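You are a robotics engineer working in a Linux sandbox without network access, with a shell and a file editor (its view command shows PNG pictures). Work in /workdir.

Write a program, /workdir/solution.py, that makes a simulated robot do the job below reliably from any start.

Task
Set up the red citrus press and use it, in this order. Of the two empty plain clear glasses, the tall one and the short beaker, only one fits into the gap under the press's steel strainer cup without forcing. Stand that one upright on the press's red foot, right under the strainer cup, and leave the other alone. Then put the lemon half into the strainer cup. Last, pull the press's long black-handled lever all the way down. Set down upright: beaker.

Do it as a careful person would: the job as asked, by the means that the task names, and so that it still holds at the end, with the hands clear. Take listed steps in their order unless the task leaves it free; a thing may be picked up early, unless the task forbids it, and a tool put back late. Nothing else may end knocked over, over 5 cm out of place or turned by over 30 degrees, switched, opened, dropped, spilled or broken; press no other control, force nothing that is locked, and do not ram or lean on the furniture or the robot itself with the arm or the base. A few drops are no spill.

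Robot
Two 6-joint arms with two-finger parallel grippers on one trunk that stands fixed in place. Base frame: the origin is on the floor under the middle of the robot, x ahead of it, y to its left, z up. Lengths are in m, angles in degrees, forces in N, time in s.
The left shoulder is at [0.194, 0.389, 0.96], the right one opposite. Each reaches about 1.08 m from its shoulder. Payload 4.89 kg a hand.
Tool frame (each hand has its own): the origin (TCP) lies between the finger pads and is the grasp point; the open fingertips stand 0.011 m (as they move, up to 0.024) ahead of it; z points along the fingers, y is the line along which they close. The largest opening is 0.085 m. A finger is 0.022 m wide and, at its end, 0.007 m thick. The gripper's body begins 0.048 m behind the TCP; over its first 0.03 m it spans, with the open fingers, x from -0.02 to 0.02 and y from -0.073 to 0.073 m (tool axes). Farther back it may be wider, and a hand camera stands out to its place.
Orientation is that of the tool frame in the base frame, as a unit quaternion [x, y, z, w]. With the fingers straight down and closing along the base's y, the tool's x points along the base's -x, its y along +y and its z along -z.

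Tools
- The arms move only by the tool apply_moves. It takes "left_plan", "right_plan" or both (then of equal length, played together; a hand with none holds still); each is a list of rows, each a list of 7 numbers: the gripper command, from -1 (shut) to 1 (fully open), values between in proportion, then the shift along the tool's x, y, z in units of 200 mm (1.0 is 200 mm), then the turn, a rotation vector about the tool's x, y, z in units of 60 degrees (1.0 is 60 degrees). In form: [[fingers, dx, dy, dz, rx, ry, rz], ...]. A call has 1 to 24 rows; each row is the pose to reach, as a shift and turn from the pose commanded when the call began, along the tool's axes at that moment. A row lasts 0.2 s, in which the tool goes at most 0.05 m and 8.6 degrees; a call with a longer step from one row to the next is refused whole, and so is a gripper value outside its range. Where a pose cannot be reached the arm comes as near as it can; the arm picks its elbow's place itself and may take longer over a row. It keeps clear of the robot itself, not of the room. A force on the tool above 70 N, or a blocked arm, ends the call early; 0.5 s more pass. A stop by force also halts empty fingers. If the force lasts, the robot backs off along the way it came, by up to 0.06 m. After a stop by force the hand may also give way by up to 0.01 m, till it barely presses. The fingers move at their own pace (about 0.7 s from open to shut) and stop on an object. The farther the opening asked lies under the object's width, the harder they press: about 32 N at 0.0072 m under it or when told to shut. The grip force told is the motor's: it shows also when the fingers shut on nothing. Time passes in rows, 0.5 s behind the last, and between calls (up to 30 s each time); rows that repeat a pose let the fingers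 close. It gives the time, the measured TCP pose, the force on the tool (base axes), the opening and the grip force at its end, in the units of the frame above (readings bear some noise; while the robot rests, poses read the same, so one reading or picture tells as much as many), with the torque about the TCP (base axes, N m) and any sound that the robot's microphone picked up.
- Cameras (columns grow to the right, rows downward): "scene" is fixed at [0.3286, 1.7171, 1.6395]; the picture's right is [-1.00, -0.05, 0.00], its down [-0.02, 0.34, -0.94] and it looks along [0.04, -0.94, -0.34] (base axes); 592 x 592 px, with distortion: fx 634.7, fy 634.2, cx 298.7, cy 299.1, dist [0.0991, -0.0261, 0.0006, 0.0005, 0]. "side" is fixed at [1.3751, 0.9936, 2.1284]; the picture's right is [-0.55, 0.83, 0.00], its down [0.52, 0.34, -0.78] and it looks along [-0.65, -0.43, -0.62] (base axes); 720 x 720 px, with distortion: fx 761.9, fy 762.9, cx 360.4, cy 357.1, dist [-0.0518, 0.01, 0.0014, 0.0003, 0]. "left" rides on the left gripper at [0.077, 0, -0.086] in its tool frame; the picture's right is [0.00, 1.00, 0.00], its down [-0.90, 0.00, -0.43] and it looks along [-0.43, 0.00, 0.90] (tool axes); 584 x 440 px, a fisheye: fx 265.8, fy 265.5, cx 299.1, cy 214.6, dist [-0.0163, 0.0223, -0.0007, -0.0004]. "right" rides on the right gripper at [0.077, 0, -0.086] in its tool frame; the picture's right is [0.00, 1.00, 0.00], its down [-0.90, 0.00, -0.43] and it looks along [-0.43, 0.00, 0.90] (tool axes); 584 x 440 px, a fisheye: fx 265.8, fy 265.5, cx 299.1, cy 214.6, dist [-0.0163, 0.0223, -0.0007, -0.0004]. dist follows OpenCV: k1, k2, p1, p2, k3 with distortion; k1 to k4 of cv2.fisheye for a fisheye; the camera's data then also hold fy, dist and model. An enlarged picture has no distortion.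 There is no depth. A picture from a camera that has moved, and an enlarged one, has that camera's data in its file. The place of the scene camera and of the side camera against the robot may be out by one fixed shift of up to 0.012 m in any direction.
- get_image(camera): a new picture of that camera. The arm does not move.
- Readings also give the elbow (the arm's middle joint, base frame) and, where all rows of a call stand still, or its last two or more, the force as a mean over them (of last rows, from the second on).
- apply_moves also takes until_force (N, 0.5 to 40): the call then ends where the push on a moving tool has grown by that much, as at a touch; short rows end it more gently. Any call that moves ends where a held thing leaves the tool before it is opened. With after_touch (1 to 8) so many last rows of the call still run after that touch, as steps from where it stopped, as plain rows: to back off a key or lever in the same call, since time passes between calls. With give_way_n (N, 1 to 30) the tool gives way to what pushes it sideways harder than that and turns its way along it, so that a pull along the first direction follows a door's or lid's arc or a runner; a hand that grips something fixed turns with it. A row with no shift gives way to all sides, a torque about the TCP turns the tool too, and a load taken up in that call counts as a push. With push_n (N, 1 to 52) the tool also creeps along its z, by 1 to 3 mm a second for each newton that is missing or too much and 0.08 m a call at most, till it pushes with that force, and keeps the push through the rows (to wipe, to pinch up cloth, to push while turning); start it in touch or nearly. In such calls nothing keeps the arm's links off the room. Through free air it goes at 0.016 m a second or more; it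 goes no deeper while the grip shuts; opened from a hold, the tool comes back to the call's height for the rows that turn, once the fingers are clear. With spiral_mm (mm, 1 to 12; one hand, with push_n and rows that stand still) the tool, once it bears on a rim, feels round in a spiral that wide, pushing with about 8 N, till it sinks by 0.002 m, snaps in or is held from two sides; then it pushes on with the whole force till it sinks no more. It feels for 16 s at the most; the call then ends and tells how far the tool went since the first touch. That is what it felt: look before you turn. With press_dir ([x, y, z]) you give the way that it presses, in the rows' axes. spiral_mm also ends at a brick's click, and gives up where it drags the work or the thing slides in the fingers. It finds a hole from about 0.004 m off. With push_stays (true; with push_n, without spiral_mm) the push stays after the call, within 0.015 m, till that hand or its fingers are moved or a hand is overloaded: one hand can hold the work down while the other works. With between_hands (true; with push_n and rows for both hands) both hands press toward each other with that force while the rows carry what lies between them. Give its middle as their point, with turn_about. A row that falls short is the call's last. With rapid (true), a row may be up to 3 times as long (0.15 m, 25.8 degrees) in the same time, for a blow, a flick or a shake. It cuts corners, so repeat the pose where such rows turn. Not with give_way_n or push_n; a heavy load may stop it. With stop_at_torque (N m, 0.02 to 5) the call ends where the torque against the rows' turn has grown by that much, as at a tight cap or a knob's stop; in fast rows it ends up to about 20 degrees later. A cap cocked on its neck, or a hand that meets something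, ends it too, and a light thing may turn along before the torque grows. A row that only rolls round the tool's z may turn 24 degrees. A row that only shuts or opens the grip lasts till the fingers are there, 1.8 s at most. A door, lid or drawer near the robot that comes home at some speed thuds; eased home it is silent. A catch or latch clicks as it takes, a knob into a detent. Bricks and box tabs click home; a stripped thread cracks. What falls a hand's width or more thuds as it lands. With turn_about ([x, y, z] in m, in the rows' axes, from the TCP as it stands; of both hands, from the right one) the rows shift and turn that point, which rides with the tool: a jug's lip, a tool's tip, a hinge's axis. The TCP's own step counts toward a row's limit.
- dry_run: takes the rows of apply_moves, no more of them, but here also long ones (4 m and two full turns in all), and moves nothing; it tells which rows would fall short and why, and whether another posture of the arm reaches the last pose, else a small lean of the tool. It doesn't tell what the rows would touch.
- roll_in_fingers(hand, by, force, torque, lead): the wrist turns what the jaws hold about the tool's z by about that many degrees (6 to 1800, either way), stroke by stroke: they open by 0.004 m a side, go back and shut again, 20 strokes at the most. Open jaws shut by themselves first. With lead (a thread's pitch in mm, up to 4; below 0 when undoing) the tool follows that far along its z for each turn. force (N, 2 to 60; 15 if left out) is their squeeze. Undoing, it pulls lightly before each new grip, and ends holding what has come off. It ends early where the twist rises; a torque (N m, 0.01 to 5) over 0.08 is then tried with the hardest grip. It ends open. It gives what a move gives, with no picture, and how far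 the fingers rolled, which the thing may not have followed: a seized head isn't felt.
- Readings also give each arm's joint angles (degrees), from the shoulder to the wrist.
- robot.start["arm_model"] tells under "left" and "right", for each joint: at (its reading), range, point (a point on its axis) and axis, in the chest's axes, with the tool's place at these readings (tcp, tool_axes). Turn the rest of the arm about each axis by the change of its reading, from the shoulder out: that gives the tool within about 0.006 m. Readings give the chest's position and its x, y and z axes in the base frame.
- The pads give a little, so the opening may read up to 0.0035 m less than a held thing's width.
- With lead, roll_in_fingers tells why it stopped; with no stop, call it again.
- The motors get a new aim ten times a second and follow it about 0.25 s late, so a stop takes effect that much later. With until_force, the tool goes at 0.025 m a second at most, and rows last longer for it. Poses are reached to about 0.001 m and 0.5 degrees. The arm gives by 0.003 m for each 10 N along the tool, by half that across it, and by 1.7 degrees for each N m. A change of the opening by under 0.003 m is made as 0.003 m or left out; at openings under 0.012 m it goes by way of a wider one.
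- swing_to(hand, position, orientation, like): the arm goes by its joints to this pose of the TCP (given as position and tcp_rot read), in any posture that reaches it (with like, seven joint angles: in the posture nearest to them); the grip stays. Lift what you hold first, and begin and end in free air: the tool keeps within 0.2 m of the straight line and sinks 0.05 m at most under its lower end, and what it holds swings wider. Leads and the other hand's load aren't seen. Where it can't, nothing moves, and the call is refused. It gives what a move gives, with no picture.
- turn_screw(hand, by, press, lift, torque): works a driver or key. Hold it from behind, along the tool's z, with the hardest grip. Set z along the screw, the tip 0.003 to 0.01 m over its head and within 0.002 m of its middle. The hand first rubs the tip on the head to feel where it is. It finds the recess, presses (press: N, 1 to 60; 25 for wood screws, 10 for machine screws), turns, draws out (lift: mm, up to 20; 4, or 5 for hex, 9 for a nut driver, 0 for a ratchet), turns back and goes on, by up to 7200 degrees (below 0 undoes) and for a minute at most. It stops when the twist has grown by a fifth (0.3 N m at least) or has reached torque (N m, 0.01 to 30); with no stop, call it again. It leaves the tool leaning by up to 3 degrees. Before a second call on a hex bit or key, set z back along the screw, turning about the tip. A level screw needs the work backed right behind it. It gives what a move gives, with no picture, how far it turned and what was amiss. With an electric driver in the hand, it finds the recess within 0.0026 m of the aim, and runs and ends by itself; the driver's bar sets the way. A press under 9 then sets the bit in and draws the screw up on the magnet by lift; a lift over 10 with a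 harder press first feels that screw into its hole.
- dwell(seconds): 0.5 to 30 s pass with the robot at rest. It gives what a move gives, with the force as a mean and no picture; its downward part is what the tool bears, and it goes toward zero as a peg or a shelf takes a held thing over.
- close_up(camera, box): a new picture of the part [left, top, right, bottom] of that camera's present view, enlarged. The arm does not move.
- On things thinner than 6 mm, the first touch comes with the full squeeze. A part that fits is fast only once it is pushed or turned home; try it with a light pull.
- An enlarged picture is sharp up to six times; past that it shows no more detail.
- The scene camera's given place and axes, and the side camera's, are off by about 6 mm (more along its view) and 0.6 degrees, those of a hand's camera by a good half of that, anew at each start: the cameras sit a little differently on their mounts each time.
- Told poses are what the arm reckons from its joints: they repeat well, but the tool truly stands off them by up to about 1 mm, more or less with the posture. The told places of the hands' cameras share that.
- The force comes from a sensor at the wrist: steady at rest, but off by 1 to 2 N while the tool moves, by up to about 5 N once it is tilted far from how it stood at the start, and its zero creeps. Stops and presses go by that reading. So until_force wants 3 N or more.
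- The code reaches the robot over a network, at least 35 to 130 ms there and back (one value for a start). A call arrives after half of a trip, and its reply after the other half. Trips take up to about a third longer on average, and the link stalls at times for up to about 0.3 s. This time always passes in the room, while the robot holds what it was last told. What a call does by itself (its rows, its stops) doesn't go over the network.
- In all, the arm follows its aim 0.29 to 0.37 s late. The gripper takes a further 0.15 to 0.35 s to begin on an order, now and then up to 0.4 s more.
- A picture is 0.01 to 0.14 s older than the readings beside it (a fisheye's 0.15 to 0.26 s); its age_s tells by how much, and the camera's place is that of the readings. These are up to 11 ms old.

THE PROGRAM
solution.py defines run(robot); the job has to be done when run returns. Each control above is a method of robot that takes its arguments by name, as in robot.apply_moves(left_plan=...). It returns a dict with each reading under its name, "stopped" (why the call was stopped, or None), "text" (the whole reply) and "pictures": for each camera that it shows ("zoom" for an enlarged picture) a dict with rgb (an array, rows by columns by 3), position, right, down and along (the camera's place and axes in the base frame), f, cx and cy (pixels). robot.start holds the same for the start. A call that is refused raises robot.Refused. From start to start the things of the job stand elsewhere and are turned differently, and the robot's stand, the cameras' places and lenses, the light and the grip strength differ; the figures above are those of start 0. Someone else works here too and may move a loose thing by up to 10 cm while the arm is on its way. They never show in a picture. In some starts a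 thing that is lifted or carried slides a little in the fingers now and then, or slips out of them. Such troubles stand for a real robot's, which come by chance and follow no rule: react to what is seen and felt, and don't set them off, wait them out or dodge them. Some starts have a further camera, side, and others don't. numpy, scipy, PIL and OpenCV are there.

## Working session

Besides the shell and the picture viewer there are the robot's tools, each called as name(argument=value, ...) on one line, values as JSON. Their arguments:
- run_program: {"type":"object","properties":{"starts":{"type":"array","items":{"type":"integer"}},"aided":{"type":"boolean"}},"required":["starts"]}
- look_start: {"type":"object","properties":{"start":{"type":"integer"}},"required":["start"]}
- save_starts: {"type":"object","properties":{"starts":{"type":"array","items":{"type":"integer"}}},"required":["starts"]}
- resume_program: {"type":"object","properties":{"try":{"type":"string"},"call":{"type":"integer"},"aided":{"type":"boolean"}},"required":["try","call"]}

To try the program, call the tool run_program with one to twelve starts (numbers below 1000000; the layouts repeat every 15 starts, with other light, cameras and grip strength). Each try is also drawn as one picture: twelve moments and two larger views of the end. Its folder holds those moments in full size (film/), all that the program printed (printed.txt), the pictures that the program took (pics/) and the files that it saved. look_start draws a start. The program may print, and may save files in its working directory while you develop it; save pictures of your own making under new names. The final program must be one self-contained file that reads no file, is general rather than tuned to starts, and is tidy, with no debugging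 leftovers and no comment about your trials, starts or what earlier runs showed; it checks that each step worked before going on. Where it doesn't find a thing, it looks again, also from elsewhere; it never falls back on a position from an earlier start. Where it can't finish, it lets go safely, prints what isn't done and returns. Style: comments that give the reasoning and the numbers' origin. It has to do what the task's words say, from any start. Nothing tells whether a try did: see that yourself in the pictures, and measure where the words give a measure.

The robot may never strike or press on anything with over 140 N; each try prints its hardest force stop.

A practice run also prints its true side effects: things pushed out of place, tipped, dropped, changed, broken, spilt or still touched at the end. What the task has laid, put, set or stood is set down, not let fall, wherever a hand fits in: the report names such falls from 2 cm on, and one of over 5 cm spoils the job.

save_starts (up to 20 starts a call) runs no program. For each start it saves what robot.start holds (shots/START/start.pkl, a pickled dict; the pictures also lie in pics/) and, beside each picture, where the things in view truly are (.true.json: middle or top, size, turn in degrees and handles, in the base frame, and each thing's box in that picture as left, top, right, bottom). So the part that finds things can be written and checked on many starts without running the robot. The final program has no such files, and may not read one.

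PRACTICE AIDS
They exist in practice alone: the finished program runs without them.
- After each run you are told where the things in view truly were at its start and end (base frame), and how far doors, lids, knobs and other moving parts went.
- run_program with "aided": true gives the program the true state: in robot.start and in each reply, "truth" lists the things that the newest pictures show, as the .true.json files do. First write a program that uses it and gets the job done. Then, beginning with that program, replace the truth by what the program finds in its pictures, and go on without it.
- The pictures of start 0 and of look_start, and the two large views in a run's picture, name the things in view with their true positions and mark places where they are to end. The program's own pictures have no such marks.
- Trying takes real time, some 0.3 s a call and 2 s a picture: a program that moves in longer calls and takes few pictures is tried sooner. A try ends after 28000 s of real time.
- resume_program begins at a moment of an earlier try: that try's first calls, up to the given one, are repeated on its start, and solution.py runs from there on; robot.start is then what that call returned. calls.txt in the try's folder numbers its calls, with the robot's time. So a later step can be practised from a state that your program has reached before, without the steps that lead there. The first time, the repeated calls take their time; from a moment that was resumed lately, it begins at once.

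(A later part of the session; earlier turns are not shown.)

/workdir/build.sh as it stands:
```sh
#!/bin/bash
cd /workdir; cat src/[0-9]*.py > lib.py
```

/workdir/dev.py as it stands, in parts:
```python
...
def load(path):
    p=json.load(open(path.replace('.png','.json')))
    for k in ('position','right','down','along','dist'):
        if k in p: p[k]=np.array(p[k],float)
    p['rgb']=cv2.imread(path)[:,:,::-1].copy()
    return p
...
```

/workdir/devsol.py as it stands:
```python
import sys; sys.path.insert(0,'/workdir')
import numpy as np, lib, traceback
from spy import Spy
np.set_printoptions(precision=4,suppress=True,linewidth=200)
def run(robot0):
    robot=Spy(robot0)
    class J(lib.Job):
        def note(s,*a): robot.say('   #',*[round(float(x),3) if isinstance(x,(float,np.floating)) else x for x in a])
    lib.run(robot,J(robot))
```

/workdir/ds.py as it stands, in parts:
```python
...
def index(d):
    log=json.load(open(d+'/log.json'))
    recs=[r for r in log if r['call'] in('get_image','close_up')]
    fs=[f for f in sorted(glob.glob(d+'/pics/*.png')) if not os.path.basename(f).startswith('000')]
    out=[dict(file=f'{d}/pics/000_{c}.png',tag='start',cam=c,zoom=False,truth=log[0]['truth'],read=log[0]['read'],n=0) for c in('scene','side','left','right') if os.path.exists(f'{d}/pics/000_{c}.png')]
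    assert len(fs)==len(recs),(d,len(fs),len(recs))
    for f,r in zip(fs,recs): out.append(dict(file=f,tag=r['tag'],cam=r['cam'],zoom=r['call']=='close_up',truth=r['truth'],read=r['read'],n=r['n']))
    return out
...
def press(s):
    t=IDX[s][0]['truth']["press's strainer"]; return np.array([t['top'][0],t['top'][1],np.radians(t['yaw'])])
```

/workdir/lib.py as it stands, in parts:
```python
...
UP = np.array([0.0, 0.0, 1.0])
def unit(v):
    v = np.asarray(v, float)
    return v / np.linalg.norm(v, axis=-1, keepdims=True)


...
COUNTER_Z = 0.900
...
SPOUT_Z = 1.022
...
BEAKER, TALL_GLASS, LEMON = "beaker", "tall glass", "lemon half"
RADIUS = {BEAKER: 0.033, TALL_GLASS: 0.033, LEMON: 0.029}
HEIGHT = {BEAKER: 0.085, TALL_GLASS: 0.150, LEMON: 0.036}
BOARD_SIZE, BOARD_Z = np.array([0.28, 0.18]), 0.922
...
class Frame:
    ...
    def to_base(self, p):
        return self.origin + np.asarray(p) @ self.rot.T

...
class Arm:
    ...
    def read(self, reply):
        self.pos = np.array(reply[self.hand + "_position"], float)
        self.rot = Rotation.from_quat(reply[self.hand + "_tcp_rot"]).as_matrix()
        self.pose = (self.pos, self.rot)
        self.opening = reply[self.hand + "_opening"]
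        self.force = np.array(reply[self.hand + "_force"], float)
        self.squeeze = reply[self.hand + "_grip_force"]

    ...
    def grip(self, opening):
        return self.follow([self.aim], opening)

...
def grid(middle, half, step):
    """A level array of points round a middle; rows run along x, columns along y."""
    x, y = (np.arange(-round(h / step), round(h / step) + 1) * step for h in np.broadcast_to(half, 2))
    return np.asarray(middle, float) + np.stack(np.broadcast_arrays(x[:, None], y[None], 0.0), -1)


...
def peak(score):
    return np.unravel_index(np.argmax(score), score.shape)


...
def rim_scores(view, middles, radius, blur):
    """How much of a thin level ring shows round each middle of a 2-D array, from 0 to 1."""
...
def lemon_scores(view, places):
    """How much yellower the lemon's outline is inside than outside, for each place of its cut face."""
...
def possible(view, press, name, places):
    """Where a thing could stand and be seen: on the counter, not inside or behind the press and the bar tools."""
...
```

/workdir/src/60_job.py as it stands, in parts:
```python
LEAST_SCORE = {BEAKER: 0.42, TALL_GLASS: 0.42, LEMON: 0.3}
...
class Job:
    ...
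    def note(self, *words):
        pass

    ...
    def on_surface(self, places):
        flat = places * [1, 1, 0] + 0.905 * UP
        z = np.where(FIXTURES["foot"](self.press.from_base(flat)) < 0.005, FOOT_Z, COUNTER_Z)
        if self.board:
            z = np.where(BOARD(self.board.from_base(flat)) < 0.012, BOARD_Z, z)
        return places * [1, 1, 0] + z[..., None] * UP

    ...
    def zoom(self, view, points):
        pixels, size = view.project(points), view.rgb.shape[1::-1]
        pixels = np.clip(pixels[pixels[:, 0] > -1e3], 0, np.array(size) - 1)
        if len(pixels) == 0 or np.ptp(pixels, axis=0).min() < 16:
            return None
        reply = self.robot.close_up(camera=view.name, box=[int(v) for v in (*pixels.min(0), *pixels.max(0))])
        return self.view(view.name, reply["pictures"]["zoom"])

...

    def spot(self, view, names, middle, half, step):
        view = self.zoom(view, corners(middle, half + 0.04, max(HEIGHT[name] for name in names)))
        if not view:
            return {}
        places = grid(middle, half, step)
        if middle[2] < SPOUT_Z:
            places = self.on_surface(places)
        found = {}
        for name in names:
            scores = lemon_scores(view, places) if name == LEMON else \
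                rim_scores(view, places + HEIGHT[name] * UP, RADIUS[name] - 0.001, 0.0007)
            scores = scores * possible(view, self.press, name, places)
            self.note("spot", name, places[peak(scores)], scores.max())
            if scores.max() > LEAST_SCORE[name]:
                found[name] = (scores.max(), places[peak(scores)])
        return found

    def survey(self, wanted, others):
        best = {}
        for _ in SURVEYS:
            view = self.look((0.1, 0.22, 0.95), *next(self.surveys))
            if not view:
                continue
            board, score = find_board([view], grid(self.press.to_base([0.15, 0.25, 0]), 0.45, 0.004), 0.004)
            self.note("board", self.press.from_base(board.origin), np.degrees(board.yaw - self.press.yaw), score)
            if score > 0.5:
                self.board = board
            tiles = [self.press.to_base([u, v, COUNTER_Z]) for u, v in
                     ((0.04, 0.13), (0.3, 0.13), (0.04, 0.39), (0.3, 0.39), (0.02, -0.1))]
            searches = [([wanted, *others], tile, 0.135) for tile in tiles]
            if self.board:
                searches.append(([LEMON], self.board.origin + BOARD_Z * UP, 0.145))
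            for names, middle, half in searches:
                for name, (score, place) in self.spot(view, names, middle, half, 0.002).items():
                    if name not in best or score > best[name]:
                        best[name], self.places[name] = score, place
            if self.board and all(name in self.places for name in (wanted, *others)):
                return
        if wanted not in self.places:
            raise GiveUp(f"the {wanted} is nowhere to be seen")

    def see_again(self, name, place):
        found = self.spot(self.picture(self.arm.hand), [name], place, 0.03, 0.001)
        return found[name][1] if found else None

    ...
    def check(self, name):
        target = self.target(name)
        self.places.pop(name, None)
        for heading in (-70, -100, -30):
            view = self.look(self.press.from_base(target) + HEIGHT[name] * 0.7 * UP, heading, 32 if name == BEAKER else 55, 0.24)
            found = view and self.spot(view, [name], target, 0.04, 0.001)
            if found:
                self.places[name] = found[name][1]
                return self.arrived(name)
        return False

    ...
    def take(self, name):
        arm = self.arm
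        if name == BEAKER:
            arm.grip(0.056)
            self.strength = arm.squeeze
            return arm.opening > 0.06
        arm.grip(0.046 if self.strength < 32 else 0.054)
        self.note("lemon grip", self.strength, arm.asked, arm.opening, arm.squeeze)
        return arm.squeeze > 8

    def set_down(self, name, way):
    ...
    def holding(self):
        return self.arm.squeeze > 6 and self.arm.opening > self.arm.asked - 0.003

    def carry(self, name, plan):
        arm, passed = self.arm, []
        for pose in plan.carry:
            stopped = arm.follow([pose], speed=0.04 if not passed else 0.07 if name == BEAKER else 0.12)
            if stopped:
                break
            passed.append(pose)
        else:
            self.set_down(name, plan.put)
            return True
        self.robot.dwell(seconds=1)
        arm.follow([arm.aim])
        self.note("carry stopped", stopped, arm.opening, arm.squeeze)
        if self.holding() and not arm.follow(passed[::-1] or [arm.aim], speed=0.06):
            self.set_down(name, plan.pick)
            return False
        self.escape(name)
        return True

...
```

View /workdir/v/a.jpg

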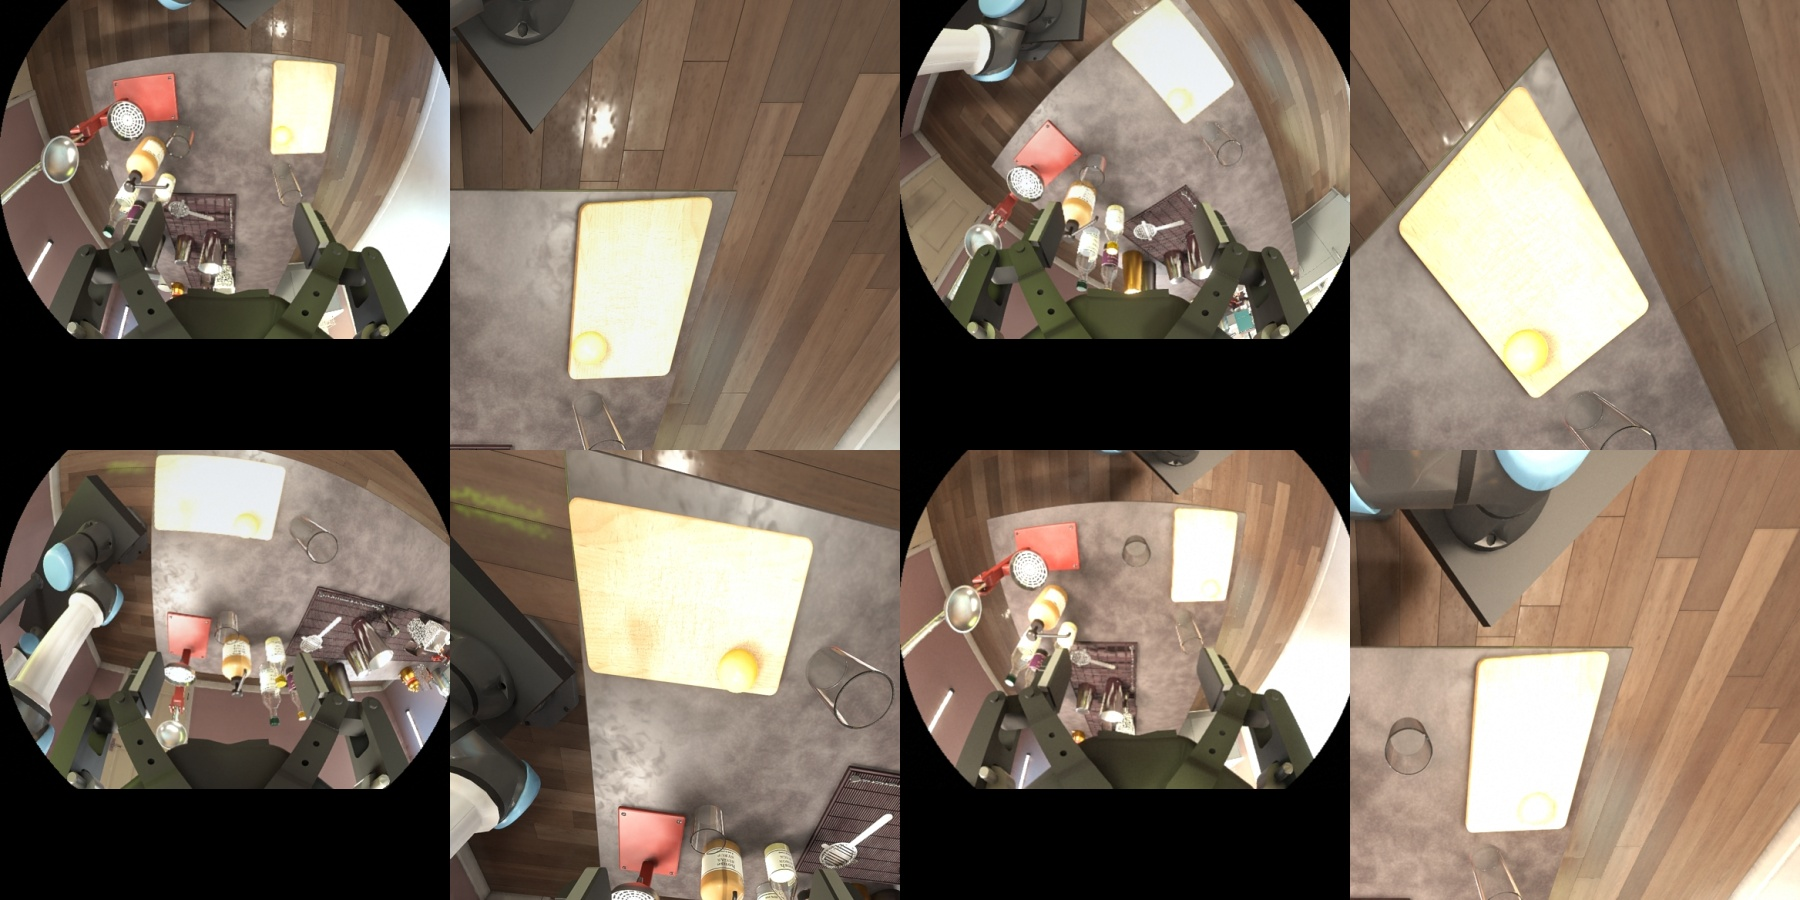

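```bash
cd /workdir && grep -n "lemon grip\|carry\|take" runs/011_start12/log.txt | cut -c1-250 | head -30; grep -n -i "lemon" runs/008_start12/printed.txt | head -20; ls runs/008_start12; python3 - <<'E'
import json
for d in ('008_start12','008_start13','008_start10'):
    log=json.load(open(f'runs/{d}/log.json'))
    print(d)
    for r in log:
        if r['call']=='apply_moves':
            t=r['truth']; rd=r['read']
            if rd['left_opening']<0.075: print(r['n'],r['tag'],rd['left_position'],rd['left_opening'],rd['left_grip_force'],t['lemon half']['centre'],t['lemon half'].get('tilt'),t['juice beaker']['centre'])
E
```

```text
32:33 35.5 bring/take/grip/follow l [0.6942, 0.2112, 0.9485] F [-1.0, 0.7, 1.1] o 0.0635 41.2   ('juice', 0.699, 0.211, 0.943, 0) ('lemon', 0.752, 0.332, 0.94, 0) 100.0
33:34 36.9 bring/carry/follow l [0.6943, 0.2112, 0.9674] F [-0.6, 0.9, 0.1] o 0.0635 41.3   ('juice', 0.699, 0.211, 0.962, 0) ('lemon', 0.752, 0.332, 0.94, 0) 100.0
34:35 41.5 bring/carry/follow l [0.5776, -0.0179, 0.9801] F [-0.5, 1.1, -0.2] o 0.0635 41.4   ('juice', 0.583, -0.019, 0.974, 0) ('lemon', 0.752, 0.332, 0.94, 0) 100.0
35:36 43.5 bring/carry/follow l [0.6561, -0.0319, 0.9741] F [-1.2, 1.0, 0.6] o 0.0632 39.2   ('juice', 0.659, -0.032, 0.974, 2) ('lemon', 0.752, 0.332, 0.94, 0) 100.0
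36:37 44.9 bring/carry/follow l [0.6953, -0.0391, 0.9685] F [-0.3, 0.7, 0.1] o 0.0632 39.4   ('juice', 0.698, -0.039, 0.969, 2) ('lemon', 0.752, 0.332, 0.94, 0) 100.0
37:38 47.1 bring/carry/set_down/follow l [0.6961, -0.0389, 0.9554] F [-0.3, 1.1, 1.9] o 0.0632 39.2 stopped in row 7 (left hand): the force on the tool changed by as much as was asked; the commanded pose now lies on the row's line  ('juice', 0.699, -
38:39 48.8 bring/carry/set_down/grip/follow l [0.6961, -0.0389, 0.9554] F [-0.5, 1.3, 1.1] o 0.0851 0.1   ('juice', 0.698, -0.039, 0.955, 0) ('lemon', 0.752, 0.332, 0.94, 0) 100.0
39:40 51.0 bring/carry/set_down/withdraw/follow l [0.6036, -0.0219, 0.9657] F [-0.3, 1.2, 1.4] o 0.0851 0.0   ('juice', 0.698, -0.039, 0.955, 0) ('lemon', 0.752, 0.332, 0.94, 0) 100.0
40:41 53.4 bring/carry/set_down/withdraw/follow l [0.5869, -0.0193, 1.1099] F [0.1, 0.6, 0.2] o 0.0851 0.0   ('juice', 0.698, -0.039, 0.955, 0) ('lemon', 0.752, 0.332, 0.94, 0) 100.0
87:80 92.3 bring/take/grip/follow l [0.7516, 0.3306, 0.946] F [0.6, 0.9, -0.3] o 0.0553 2.6   ('juice', 0.698, -0.039, 0.955, 0) ('lemon', 0.752, 0.332, 0.94, 0) 100.0
88:   # lemon grip 41.2 0.054 0.055 2.6
111:100 119.6 bring/take/grip/follow l [0.7515, 0.3292, 0.9466] F [0.7, 0.9, -0.3] o 0.0556 1.7 stopped in row 1 (left hand): the held thing left the tool; the commanded pose is now the measured one  ('juice', 0.698, -0.039, 0.955, 0) ('lemon', 0.753
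112:   # lemon grip 41.2 0.054 0.056 1.7
135:120 143.9 bring/take/grip/follow l [0.7519, 0.3293, 0.9466] F [0.0, 0.8, 0.1] o 0.0547 3.3   ('juice', 0.698, -0.039, 0.955, 0) ('lemon', 0.753, 0.331, 0.94, 0) 100.0
136:   # lemon grip 41.2 0.054 0.055 3.3
172:149 179.2 bring/take/grip/follow l [0.752, 0.3292, 0.9467] F [0.6, 0.6, -0.2] o 0.0576 0.0 stopped in row 1 (left hand): the held thing left the tool; the commanded pose is now the measured one  ('juice', 0.698, -0.039, 0.955, 0) ('lemon', 0.753,
173:   # lemon grip 41.2 0.054 0.058 0.0
196:169 207.3 bring/take/grip/follow l [0.7526, 0.33, 0.9467] F [0.1, 1.1, -0.3] o 0.0547 3.3   ('juice', 0.698, -0.039, 0.955, 0) ('lemon', 0.753, 0.331, 0.94, 0) 100.0
197:   # lemon grip 41.2 0.054 0.055 3.3
246:207 249.1 bring/take/grip/follow l [0.7529, 0.3288, 0.9469] F [-0.1, 0.5, -0.1] o 0.0547 2.1   ('juice', 0.698, -0.039, 0.955, 0) ('lemon', 0.753, 0.33, 0.94, 0) 100.0
247:   # lemon grip 41.2 0.054 0.055 2.1
270:227 277.3 bring/take/grip/follow l [0.7534, 0.3287, 0.9466] F [0.3, 0.7, -0.1] o 0.056 1.6 stopped in row 1 (left hand): the held thing left the tool; the commanded pose is now the measured one  ('juice', 0.698, -0.039, 0.955, 0) ('lemon', 0.754,
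271:   # lemon grip 41.2 0.054 0.056 1.6
294:247 302.6 bring/take/grip/follow l [0.7544, 0.3278, 0.9463] F [-1.0, 1.6, 2.7] o 0.0553 2.1 stopped in row 1 (left hand): the held thing left the tool; the commanded pose is now the measured one  ('juice', 0.698, -0.039, 0.955, 0) ('lemon', 0.755
295:   # lemon grip 41.2 0.054 0.055 2.1
331:276 338.3 bring/take/grip/follow l [0.7545, 0.3277, 0.9466] F [0.4, 0.6, -1.0] o 0.0547 2.7 stopped in row 1 (left hand): the held thing left the tool; the commanded pose is now the measured one  ('juice', 0.698, -0.039, 0.955, 0) ('lemon', 0.755
332:   # lemon grip 41.2 0.054 0.055 2.7
355:296 367.2 bring/take/grip/follow l [0.7548, 0.3263, 0.9467] F [0.5, 1.2, -0.3] o 0.056 1.7 stopped in row 1 (left hand): the held thing left the tool; the commanded pose is now the measured one  ('juice', 0.698, -0.039, 0.955, 0) ('lemon', 0.756,
356:   # lemon grip 41.2 0.054 0.056 1.7
calls.txt
film
film.png
log.json
log.txt
pics
printed.txt
solution.py
008_start12
19 beakerin [0.6955, 0.2114, 0.9479] 0.0635 41.5 [0.752, 0.332, 0.94] 0 [0.699, 0.211, 0.943]
20 beakerlift [0.6946, 0.2116, 0.9678] 0.0644 42.0 [0.752, 0.332, 0.94] 0 [0.695, 0.212, 0.954]
22 beakerentry [0.6281, 0.0847, 0.9686] 0.0641 41.9 [0.752, 0.332, 0.94] 0 [0.629, 0.084, 0.958]
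25 beakerunder [0.6983, -0.0372, 0.9677] 0.0641 41.8 [0.752, 0.332, 0.94] 0 [0.699, -0.038, 0.957]
27 beakerdown [0.698, -0.037, 0.9676] 0.0641 41.6 [0.752, 0.332, 0.94] 0 [0.699, -0.037, 0.957]
42 lemonin [0.7524, 0.3318, 0.9457] 0.0504 37.7 [0.752, 0.332, 0.94] 0 [0.698, -0.037, 0.955]
43 lemonlift [0.7522, 0.3318, 0.9718] 0.0504 37.9 [0.752, 0.332, 0.966] 1 [0.698, -0.037, 0.955]
45 lemoncarry [0.7002, 0.1203, 0.9729] 0.0481 38.3 [0.701, 0.119, 0.962] 3 [0.698, -0.037, 0.955]
46 lemonrise [0.6993, 0.0797, 1.1283] 0.0481 38.5 [0.7, 0.079, 1.118] 3 [0.698, -0.037, 0.955]
48 lemonover [0.7007, -0.0399, 1.1228] 0.0468 33.8 [0.702, -0.042, 1.109] 5 [0.698, -0.037, 0.955]
50 lemondown [0.7006, -0.0398, 1.1094] 0.0468 33.6 [0.702, -0.042, 1.095] 5 [0.698, -0.037, 0.955]
51 lemondown [0.7005, -0.0399, 1.1095] 0.0533 0.1 [0.702, -0.043, 1.093] 0 [0.698, -0.037, 0.955]
52 lemonup [0.7001, -0.0099, 1.1826] 0.0533 0.1 [0.702, -0.043, 1.093] 0 [0.698, -0.037, 0.955]
008_start13
19 beakerin [0.6794, 0.1457, 0.9482] 0.0648 43.1 [0.764, 0.32, 0.94] 0 [0.684, 0.145, 0.943]
20 beakerlift [0.6807, 0.146, 0.9686] 0.0648 43.9 [0.764, 0.32, 0.94] 0 [0.685, 0.145, 0.963]
22 beakerentry [0.6281, 0.0848, 0.9673] 0.0648 44.2 [0.764, 0.32, 0.94] 0 [0.63, 0.081, 0.962]
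25 beakerunder [0.6977, -0.037, 0.9678] 0.0648 43.7 [0.764, 0.32, 0.94] 0 [0.7, -0.041, 0.962]
27 beakerdown [0.6981, -0.0357, 0.9605] 0.0648 43.9 [0.764, 0.32, 0.94] 0 [0.7, -0.04, 0.955]
42 lemonin [0.7646, 0.3199, 0.946] 0.0483 36.3 [0.764, 0.32, 0.94] 0 [0.7, -0.039, 0.955]
43 lemonlift [0.7647, 0.3198, 0.9716] 0.0481 36.3 [0.764, 0.32, 0.966] 1 [0.7, -0.039, 0.955]
45 lemoncarry [0.6992, 0.1201, 0.9725] 0.0481 36.0 [0.699, 0.121, 0.966] 0 [0.7, -0.039, 0.955]
46 lemonrise [0.7002, 0.0798, 1.1277] 0.0481 36.2 [0.7, 0.08, 1.122] 0 [0.7, -0.039, 0.955]
48 lemonover [0.7003, -0.0404, 1.1229] 0.0481 36.3 [0.7, -0.04, 1.117] 0 [0.7, -0.039, 0.955]
50 lemondown [0.7001, -0.0394, 1.0992] 0.0481 36.2 [0.7, -0.039, 1.093] 0 [0.7, -0.039, 0.955]
51 lemondown [0.7001, -0.0394, 1.0992] 0.054 0.2 [0.7, -0.039, 1.093] 0 [0.7, -0.039, 0.955]
52 lemonup [0.7005, -0.0102, 1.1828] 0.054 0.1 [0.7, -0.039, 1.093] 0 [0.7, -0.039, 0.955]
008_start10
19 beakerin [0.839, 0.1838, 0.9481] 0.0644 23.5 [0.793, 0.375, 0.94] 0 [0.842, 0.185, 0.943]
20 beakerlift [0.8376, 0.1838, 0.9677] 0.0644 23.8 [0.793, 0.375, 0.94] 0 [0.841, 0.185, 0.962]
22 beakerentry [0.6282, 0.0841, 0.9679] 0.0644 23.5 [0.793, 0.375, 0.94] 0 [0.63, 0.081, 0.962]
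25 beakerunder [0.6981, -0.0364, 0.9671] 0.0644 23.6 [0.793, 0.375, 0.94] 0 [0.7, -0.039, 0.962]
27 beakerdown [0.6982, -0.0369, 0.9601] 0.0644 24.0 [0.793, 0.375, 0.94] 0 [0.7, -0.039, 0.955]
48 lemonin [0.845, 0.3461, 0.9457] 0.0529 23.5 [0.845, 0.346, 0.94] 0 [0.7, -0.039, 0.955]
49 lemonlift [0.8451, 0.346, 0.9719] 0.0529 23.7 [0.845, 0.346, 0.966] 0 [0.7, -0.039, 0.955]
51 lemoncarry [0.6982, 0.1205, 0.973] 0.0529 23.5 [0.698, 0.121, 0.967] 0 [0.7, -0.039, 0.955]
52 lemonrise [0.6999, 0.0796, 1.1282] 0.0529 23.7 [0.7, 0.08, 1.122] 1 [0.7, -0.039, 0.955]
54 lemonover [0.7013, -0.0403, 1.1233] 0.0529 23.6 [0.701, -0.04, 1.117] 0 [0.7, -0.039, 0.955]
56 lemondown [0.7003, -0.0401, 1.099] 0.0529 23.5 [0.7, -0.04, 1.093] 0 [0.7, -0.039, 0.955]
57 lemondown [0.7003, -0.0402, 1.0991] 0.0589 0.0 [0.701, -0.04, 1.093] 0 [0.7, -0.039, 0.955]
58 lemonup [0.6992, -0.0099, 1.1833] 0.0589 0.0 [0.701, -0.04, 1.093] 0 [0.7, -0.039, 0.955]
```

```bash
cd /workdir && tail -n 25 runs/008_start13/calls.txt | cut -c1-200; cat runs/008_start13/printed.txt | tail -20 | cut -c1-300; grep -n "lemonin" -A6 exp2.py | head -40; python3 - <<'E'
import json,glob
for d in sorted(glob.glob('runs/00[5-9]*')+glob.glob('runs/010*')):
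    try: log=json.load(open(f'{d}/log.json'))
    except: continue
    o=[(r['tag'][-10:],r['read']['left_opening'],r['read']['left_grip_force']) for r in log if r['call']=='apply_moves' and r['read']['left_opening']<0.07 and r['read']['left_grip_force']>3]
    b=[x for x in o if x[1]>0.06][:1]; l=[x for x in o if 0.04<x[1]<0.06][:2]
    print(d,b,l)
E
```

```text
29 29.6 s apply_moves
30 29.7 s get_image
31 31.2 s apply_moves
32 31.2 s get_image
33 31.3 s close_up
34 31.3 s get_image
35 34.7 s apply_moves
36 34.7 s get_image
37 34.8 s get_image
38 36.1 s apply_moves
39 36.1 s get_image
40 37.7 s apply_moves
41 37.7 s get_image
42 39.9 s apply_moves
43 41.1 s apply_moves
44 41.2 s get_image
45 43.7 s apply_moves
46 45.9 s apply_moves
47 46.0 s get_image
48 47.9 s apply_moves
49 48.0 s get_image
50 50.6 s apply_moves
51 51.9 s apply_moves
52 54.4 s apply_moves
53 54.5 s get_image
94:        robot.tag='lemonin'; L.follow([G(h1,m,0.024)],speed=0.08); shot('left')
95-        if np.linalg.norm(M()-m)>0.005: print('   MOVED lemon at in',M()-m); L.follow([G(h1,m,0.12)]); continue
96-        L.grip(0); robot.tag='lemonlift'
97-        st=L.follow([G(h1,m,0.05)],speed=0.06); shot('left'); robot.tag='lemoncarry'
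98-        st=st or L.follow([G(h2,pr.to_base([0,0.16,0.95]))],speed=0.12); robot.tag='lemonrise'
99-        st=st or L.follow([G(h2,pr.to_base([0,0.12,1.105]))],speed=0.12); shot('left'); robot.tag='lemonover'
100-        st=st or L.follow([G(h2,pr.to_base([0,0,1.1]))],speed=0.1)
runs/007_start0 [('beakerin', 0.0644, 31.5)] [('lemonin', 0.0528, 30.1), ('lemonlift', 0.0528, 30.3)]
runs/007_start1 [('beakerin', 0.0636, 37.6)] [('lemonin', 0.0511, 35.7), ('lemonlift', 0.0511, 34.1)]
runs/008_start10 [('beakerin', 0.0644, 23.5)] [('lemonin', 0.0529, 23.5), ('lemonlift', 0.0529, 23.7)]
runs/008_start11 [('beakerin', 0.0633, 34.4)] [('lemonin', 0.0524, 33.7), ('lemonlift', 0.0524, 33.3)]
runs/008_start12 [('beakerin', 0.0635, 41.5)] [('lemonin', 0.0504, 37.7), ('lemonlift', 0.0504, 37.9)]
runs/008_start13 [('beakerin', 0.0648, 43.1)] [('lemonin', 0.0483, 36.3), ('lemonlift', 0.0481, 36.3)]
runs/008_start14 [] []
runs/008_start2 [] []
runs/008_start4 [('beakerin', 0.0644, 27.6)] [('lemonin', 0.0528, 28.2), ('lemonlift', 0.0528, 27.3)]
runs/008_start5 [('beakerin', 0.0647, 25.6)] [('lemonin', 0.0526, 25.7), ('lemonlift', 0.0526, 25.1)]
runs/008_start6 [('beakerin', 0.0643, 21.4)] [('lemonin', 0.0527, 20.7), ('lemonlift', 0.0527, 20.3)]
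runs/008_start7 [('beakerin', 0.0648, 20.4)] []
runs/008_start8 [('beakerin', 0.0636, 42.6)] [('lemonin', 0.0504, 37.5), ('lemonlift', 0.0504, 37.3)]
runs/008_start9 [('beakerin', 0.0648, 24.6)] [('lemonin', 0.0532, 23.7), ('lemonlift', 0.0532, 24.5)]
runs/009_start15 [] []
runs/009_start16 [] []
runs/009_start22 [] []
runs/010_start13 [('rip/follow', 0.0645, 42.8)] []
```

```bash
cd /workdir && sed -n 58,66p runs/011_start13/calls.txt; cat > solution.py <<'E'
import numpy as np
def run(robot):
    def g(o,n=1):
        r=robot.apply_moves(left_plan=[[2*o/0.085-1,0,0,0,0,0,0]]*n)
        print('ask',o,r['left_opening'],r['left_grip_force'],r['left_force'],r['left_position'],r['stopped'])
    for o in (0.058,0.055,0.052,0.049,0.046):
        g(o)
    r=robot.dwell(seconds=10); print(r['left_opening'],r['left_grip_force'])
    g(0.08)
    for o in (0.058,0.055,0.052,0.08):
        g(o)
E
```

```text
58 63.2 s dwell
59 63.3 s get_image
60 63.3 s close_up
61 66.5 s apply_moves
62 68.4 s apply_moves
63 69.7 s apply_moves
64 71.0 s apply_moves
65 73.1 s apply_moves
66 75.7 s apply_moves
```

resume_program(try="011_start13", call=61, aided=true)

```text
start 13: the program ran to its end; ended at 92 s after 11 calls; force stops 0; side effects: none; picture: runs/012_start13/film.png
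truly, at the start (base frame, m): juice beaker middle [0.684, 0.145, 0.943], turned -104.0 degrees; foot of the press top [0.7, -0.04, 0.912], turned 0.0 degrees; lemon half middle [0.764, 0.32, 0.94], turned 42.0 degrees; press's strainer top [0.7, -0.04, 1.075], turned 0.0 degrees; press lever middle [0.7, -0.151, 1.298], turned to 100.0 degrees (shut 100.0, open 0.0); wooden board middle [0.8, 0.329, 0.911], turned 3.0 degrees; syrup pump middle [0.865, -0.051, 1.094], slid to -0.0 (shut 0.0, open 0.013)
truly, at the end (base frame, m): juice beaker middle [0.7, -0.04, 0.955], turned -105.0 degrees; foot of the press top [0.7, -0.04, 0.912], turned 0.0 degrees; lemon half middle [0.765, 0.319, 0.94], turned 43.0 degrees; press's strainer top [0.7, -0.04, 1.075], turned 0.0 degrees; press lever middle [0.7, -0.151, 1.298], turned to 100.0 degrees (shut 100.0, open 0.0); wooden board middle [0.8, 0.329, 0.911], turned 3.0 degrees; tall glass middle [1.01, 0.294, 0.975], turned 0.0 degrees; sugar syrup bottle middle [0.865, -0.07, 0.981], turned 180.0 degrees; syrup pump middle [0.865, -0.051, 1.094], slid to -0.0 (shut 0.0, open 0.013); lemon juice bottle middle [0.99, -0.04, 0.986], turned 170.0 degrees; lid middle [0.99, -0.04, 1.066], turned 170.0 degrees
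truly, parts that move: press lever turns from 100 (shut) to 0 (open) degrees: 100 at the start, 100 to 100 on the way, 100 at the end; syrup pump slides from 0 (shut) to 13 (open) mm: -0 at the start, -0 to -0 on the way, -0 at the end
ask 0.058 0.0583 0.1 [0.2, -0.1, -0.8] [0.7644, 0.3184, 0.947] None
ask 0.055 0.0556 0.9 [0.0, -0.4, -0.9] [0.7644, 0.3184, 0.9471] None
ask 0.052 0.054 6.7 [0.2, 0.0, -1.0] [0.7644, 0.3184, 0.9474] None
ask 0.049 0.0529 19.1 [-0.1, -0.2, -0.7] [0.7644, 0.3184, 0.9475] None
ask 0.046 0.0516 26.0 [0.1, 0.2, -0.8] [0.7643, 0.3187, 0.9475] None
0.0516 25.5
ask 0.08 0.0807 0.0 [0.0, 0.1, -0.3] [0.7641, 0.3184, 0.9469] None
ask 0.058 0.0589 0.0 [0.0, 0.1, -0.7] [0.7641, 0.3184, 0.9469] None
ask 0.055 0.0556 0.1 [-0.3, 0.4, -0.4] [0.7641, 0.3184, 0.9469] None
ask 0.052 0.0532 7.5 [0.2, 0.0, 0.1] [0.7642, 0.3184, 0.9472] None
ask 0.08 0.0799 0.0 [-0.1, 0.2, -0.4] [0.7642, 0.3184, 0.9472] None
```

```bash
cd /workdir && cat > solution.py <<'E'
import numpy as np
def run(robot):
    def g(o,n=1):
        r=robot.apply_moves(left_plan=[[2*o/0.085-1,0,0,0,0,0,0]]*n)
        print('ask',o,r['left_opening'],r['left_grip_force'],r['left_force'],r['left_position'],r['stopped'])
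    for o in (0.046,0.08,0.058,0.044,0.08,0.058,0.052,0.046,0.043,0.040):
        g(o)
    r=robot.dwell(seconds=5); print(r['left_opening'],r['left_grip_force'])
    g(0.08)
E
```

```text
(no output)
```

resume_program(try="011_start13", call=61, aided=true)

```text
start 13: the program ran to its end; ended at 90 s after 12 calls; force stops 0; side effects: lemon half broken; picture: runs/013_start13/film.png
truly, at the start (base frame, m): juice beaker middle [0.684, 0.145, 0.943], turned -104.0 degrees; foot of the press top [0.7, -0.04, 0.912], turned 0.0 degrees; lemon half middle [0.764, 0.32, 0.94], turned 42.0 degrees; press's strainer top [0.7, -0.04, 1.075], turned 0.0 degrees; press lever middle [0.7, -0.151, 1.298], turned to 100.0 degrees (shut 100.0, open 0.0); wooden board middle [0.8, 0.329, 0.911], turned 3.0 degrees; syrup pump middle [0.865, -0.051, 1.094], slid to -0.0 (shut 0.0, open 0.013)
truly, at the end (base frame, m): juice beaker middle [0.7, -0.04, 0.955], turned -105.0 degrees; foot of the press top [0.7, -0.04, 0.912], turned 0.0 degrees; lemon half middle [0.765, 0.319, 0.94], turned 43.0 degrees; press's strainer top [0.7, -0.04, 1.075], turned 0.0 degrees; press lever middle [0.7, -0.151, 1.298], turned to 100.0 degrees (shut 100.0, open 0.0); wooden board middle [0.8, 0.329, 0.911], turned 3.0 degrees; tall glass middle [1.01, 0.294, 0.975], turned 0.0 degrees; sugar syrup bottle middle [0.865, -0.07, 0.981], turned 180.0 degrees; syrup pump middle [0.865, -0.051, 1.094], slid to -0.0 (shut 0.0, open 0.013); lemon juice bottle middle [0.99, -0.04, 0.986], turned 170.0 degrees; lid middle [0.99, -0.04, 1.066], turned 170.0 degrees
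truly, parts that move: press lever turns from 100 (shut) to 0 (open) degrees: 100 at the start, 100 to 100 on the way, 100 at the end; syrup pump slides from 0 (shut) to 13 (open) mm: -0 at the start, -0 to -0 on the way, -0 at the end
ask 0.046 0.0516 25.8 [-0.4, 0.5, -0.8] [0.7643, 0.3183, 0.9473] None
ask 0.08 0.0805 0.0 [-0.2, 0.4, -1.0] [0.7643, 0.3183, 0.9474] None
ask 0.058 0.0583 0.0 [-0.2, 0.6, -0.9] [0.7643, 0.3183, 0.9474] None
ask 0.044 0.0497 24.2 [-0.9, 0.3, 1.6] [0.7642, 0.3185, 0.9476] None
ask 0.08 0.0805 0.0 [-0.4, -0.2, -1.1] [0.7644, 0.3185, 0.9466] None
ask 0.058 0.0583 0.0 [-0.4, -0.4, -1.2] [0.7644, 0.3185, 0.9466] None
ask 0.052 0.0529 0.3 [-0.4, -0.1, -1.0] [0.7644, 0.3185, 0.9466] None
ask 0.046 0.05 17.5 [-0.6, 0.1, -0.7] [0.7645, 0.3187, 0.9471] None
ask 0.043 0.0489 25.4 [-0.7, 0.0, -0.6] [0.7645, 0.3186, 0.9472] None
ask 0.04 0.0475 37.1 [-0.5, 0.2, -0.4] [0.7645, 0.3186, 0.9473] None
0.0475 36.5
ask 0.08 0.0805 0.1 [-0.7, 0.3, -0.7] [0.7645, 0.3186, 0.9473] None
```

```bash
cd /workdir
python3 - <<'E'
import re
p='src/60_job.py'; s=open(p).read()
old=s[s.index("    def spot(self"):s.index("    def survey(self")]
new='''    def spot(self, view, names, places):
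        edge = places[[0, 0, -1, -1], [0, -1, 0, -1]]
        height = max(HEIGHT[name] for name in names)
        view = self.zoom(view, (edge + 0.045 * unit(edge - edge.mean(0)) + [[[0, 0, 0]], [height * UP]]).reshape(-1, 3))
        if not view:
            return {}
        if places[0, 0, 2] < SPOUT_Z:
            places = self.on_surface(places)
        found = {}
        for name in names:
            scores = lemon_scores(view, places) if name == LEMON else \\
                rim_scores(view, places + HEIGHT[name] * UP, RADIUS[name] - 0.001, 0.0007)
            scores = scores * possible(view, self.press, name, places)
            self.note("spot", name, places[peak(scores)], scores.max())
            if scores.max() > LEAST_SCORE[name]:
                found[name] = (scores.max(), places[peak(scores)])
        return found

'''
s=s.replace(old,new)
old=s[s.index("            tiles = [self.press"):s.index("                    if name not in best or")]
new='''            searches = [([wanted, *others], self.press.to_base(grid([u, v, COUNTER_Z], 0.135, 0.002))) for u, v in
                        ((0.04, 0.13), (0.3, 0.13), (0.04, 0.39), (0.3, 0.39), (0.02, -0.1))]
            if self.board:
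                searches += [([LEMON], self.board.to_base(grid([u, 0, BOARD_Z], 0.07, 0.002))) for u in (-0.055, 0.055)]
            for names, places in searches:
                for name, (score, place) in self.spot(view, names, places).items():
'''
s=s.replace(old,new)
s=s.replace("[name], place, 0.03, 0.001)","[name], grid(place, 0.03, 0.001))")
s=s.replace("self.spot(view, [name], target, 0.04, 0.001)","self.spot(view, [name], grid(target, 0.04, 0.001))")
s=s.replace("arm.grip(0.046 if self.strength < 32 else 0.054)","arm.grip(0 if self.strength < 32 else 0.046)")
s=s.replace("        return arm.squeeze > 8\n","        return self.holding()\n")
s=s.replace("return self.arm.squeeze > 6 and self.arm.opening > self.arm.asked - 0.003","return self.arm.squeeze > 4 and self.arm.opening > 0.035")
s=s.replace("""            passed.append(pose)
""","""            passed.append(pose)
            if name == LEMON and arm.squeeze < 15:
                arm.grip(min(arm.asked, arm.opening - 0.0055))
""")
open(p,'w').write(s)
E
./build.sh; cp devsol.py solution.py
```

```text
(no output)
```

run_program(starts=[0,7,12,13], aided=true)

```text
start 0: the program ran to its end; ended at 153 s after 100 calls; force stops 0; side effects: none; picture: runs/014_start0/film.png
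truly, at the start (base frame, m): juice beaker middle [0.513, 0.641, 0.943], turned 67.0 degrees; foot of the press top [0.488, 0.502, 0.912], turned 45.0 degrees; lemon half middle [0.305, 0.84, 0.94], turned 22.0 degrees; press's strainer top [0.488, 0.502, 1.075], turned 45.0 degrees; press lever middle [0.566, 0.424, 1.298], turned to 100.0 degrees (shut 100.0, open 0.0)
truly, at the end (base frame, m): juice beaker middle [0.488, 0.501, 0.955], turned 67.0 degrees; foot of the press top [0.488, 0.502, 0.912], turned 45.0 degrees; lemon half middle [0.488, 0.502, 1.092], turned 22.0 degrees; press's strainer top [0.488, 0.502, 1.075], turned 45.0 degrees; press lever middle [0.566, 0.424, 1.298], turned to 100.0 degrees (shut 100.0, open 0.0)
truly, parts that move: press lever turns from 100 (shut) to 0 (open) degrees: 100 at the start, -0 to 100 on the way, 100 at the end; syrup pump slides from 0 (shut) to 13 (open) mm: -0 at the start, -0 to -0 on the way, -0 at the end
Done.

start 7: the program ran to its end; ended at 116 s after 116 calls; force stops 0; side effects: none; picture: runs/014_start7/film.png
truly, at the start (base frame, m): juice beaker middle [0.363, 0.561, 0.943], turned 179.0 degrees; foot of the press top [0.523, 0.396, 0.912], turned 45.0 degrees; lemon half middle [0.286, 0.803, 0.94], turned 57.0 degrees; press's strainer top [0.523, 0.396, 1.075], turned 45.0 degrees; press lever middle [0.601, 0.318, 1.298], turned to 100.0 degrees (shut 100.0, open 0.0)
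truly, at the end (base frame, m): juice beaker middle [0.524, 0.396, 0.955], turned 139.0 degrees; foot of the press top [0.523, 0.396, 0.912], turned 45.0 degrees; lemon half middle [0.286, 0.803, 0.94], turned 57.0 degrees; press's strainer top [0.523, 0.396, 1.075], turned 45.0 degrees; press lever middle [0.601, 0.318, 1.298], turned to 100.0 degrees (shut 100.0, open 0.0); syrup pump middle [0.648, 0.505, 1.094], slid to -0.0 (shut 0.0, open 0.013); lid middle [0.728, 0.601, 1.066], turned -145.0 degrees; sugar syrup bottle middle [0.661, 0.491, 0.981], turned -135.0 degrees
truly, parts that move: press lever turns from 100 (shut) to 0 (open) degrees: 100 at the start, 100 to 100 on the way, 100 at the end; syrup pump slides from 0 (shut) to 13 (open) mm: -0 at the start, -0 to -0 on the way, -0 at the end; top bar drawer unit drawer slides from 0 (shut) to 475 (open) mm: 0 at the start, 0 to 0 on the way, 0 at the end; second bar drawer unit drawer slides from 0 (shut) to 475 (open) mm: 0 at the start, 0 to 0 on the way, 0 at the end
Not done: put the lemon half into the strainer; pull the lever down (the lemon half is nowhere to be seen).

start 12: the program ran to its end; ended at 235 s after 162 calls; force stops 0; side effects: none; picture: runs/014_start12/film.png
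truly, at the start (base frame, m): juice beaker middle [0.699, 0.211, 0.943], turned 93.0 degrees; foot of the press top [0.7, -0.04, 0.912], turned 0.0 degrees; lemon half middle [0.752, 0.332, 0.94], turned 164.0 degrees; press's strainer top [0.7, -0.04, 1.075], turned 0.0 degrees; press lever middle [0.7, -0.151, 1.298], turned to 100.0 degrees (shut 100.0, open 0.0); wooden board middle [0.688, 0.385, 0.911], turned 3.0 degrees; syrup pump middle [0.865, -0.051, 1.094], slid to -0.0 (shut 0.0, open 0.013)
truly, at the end (base frame, m): juice beaker middle [0.701, -0.039, 0.955], turned 93.0 degrees; foot of the press top [0.7, -0.04, 0.912], turned 0.0 degrees; lemon half middle [0.701, -0.04, 1.093], turned 164.0 degrees; press's strainer top [0.7, -0.04, 1.075], turned 0.0 degrees; press lever middle [0.7, -0.151, 1.298], turned to 100.0 degrees (shut 100.0, open 0.0); syrup pump middle [0.865, -0.051, 1.094], slid to -0.0 (shut 0.0, open 0.013)
truly, parts that move: press lever turns from 100 (shut) to 0 (open) degrees: 100 at the start, -0 to 100 on the way, 100 at the end; syrup pump slides from 0 (shut) to 13 (open) mm: -0 at the start, -0 to -0 on the way, -0 at the end
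Done.

start 13: the program ran to its end; ended at 158 s after 107 calls; force stops 0; side effects: none; picture: runs/014_start13/film.png
truly, at the start (base frame, m): juice beaker middle [0.684, 0.145, 0.943], turned -104.0 degrees; foot of the press top [0.7, -0.04, 0.912], turned 0.0 degrees; lemon half middle [0.764, 0.32, 0.94], turned 42.0 degrees; press's strainer top [0.7, -0.04, 1.075], turned 0.0 degrees; press lever middle [0.7, -0.151, 1.298], turned to 100.0 degrees (shut 100.0, open 0.0); wooden board middle [0.8, 0.329, 0.911], turned 3.0 degrees; syrup pump middle [0.865, -0.051, 1.094], slid to -0.0 (shut 0.0, open 0.013)
truly, at the end (base frame, m): juice beaker middle [0.701, -0.04, 0.955], turned -105.0 degrees; foot of the press top [0.7, -0.04, 0.912], turned 0.0 degrees; lemon half middle [0.7, -0.04, 1.093], turned 42.0 degrees; press's strainer top [0.7, -0.04, 1.075], turned 0.0 degrees; press lever middle [0.7, -0.151, 1.298], turned to 100.0 degrees (shut 100.0, open 0.0); syrup pump middle [0.865, -0.051, 1.094], slid to -0.0 (shut 0.0, open 0.013)
truly, parts that move: press lever turns from 100 (shut) to 0 (open) degrees: 100 at the start, 0 to 100 on the way, 100 at the end; syrup pump slides from 0 (shut) to 13 (open) mm: -0 at the start, -0 to -0 on the way, -0 at the end
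Done.
```

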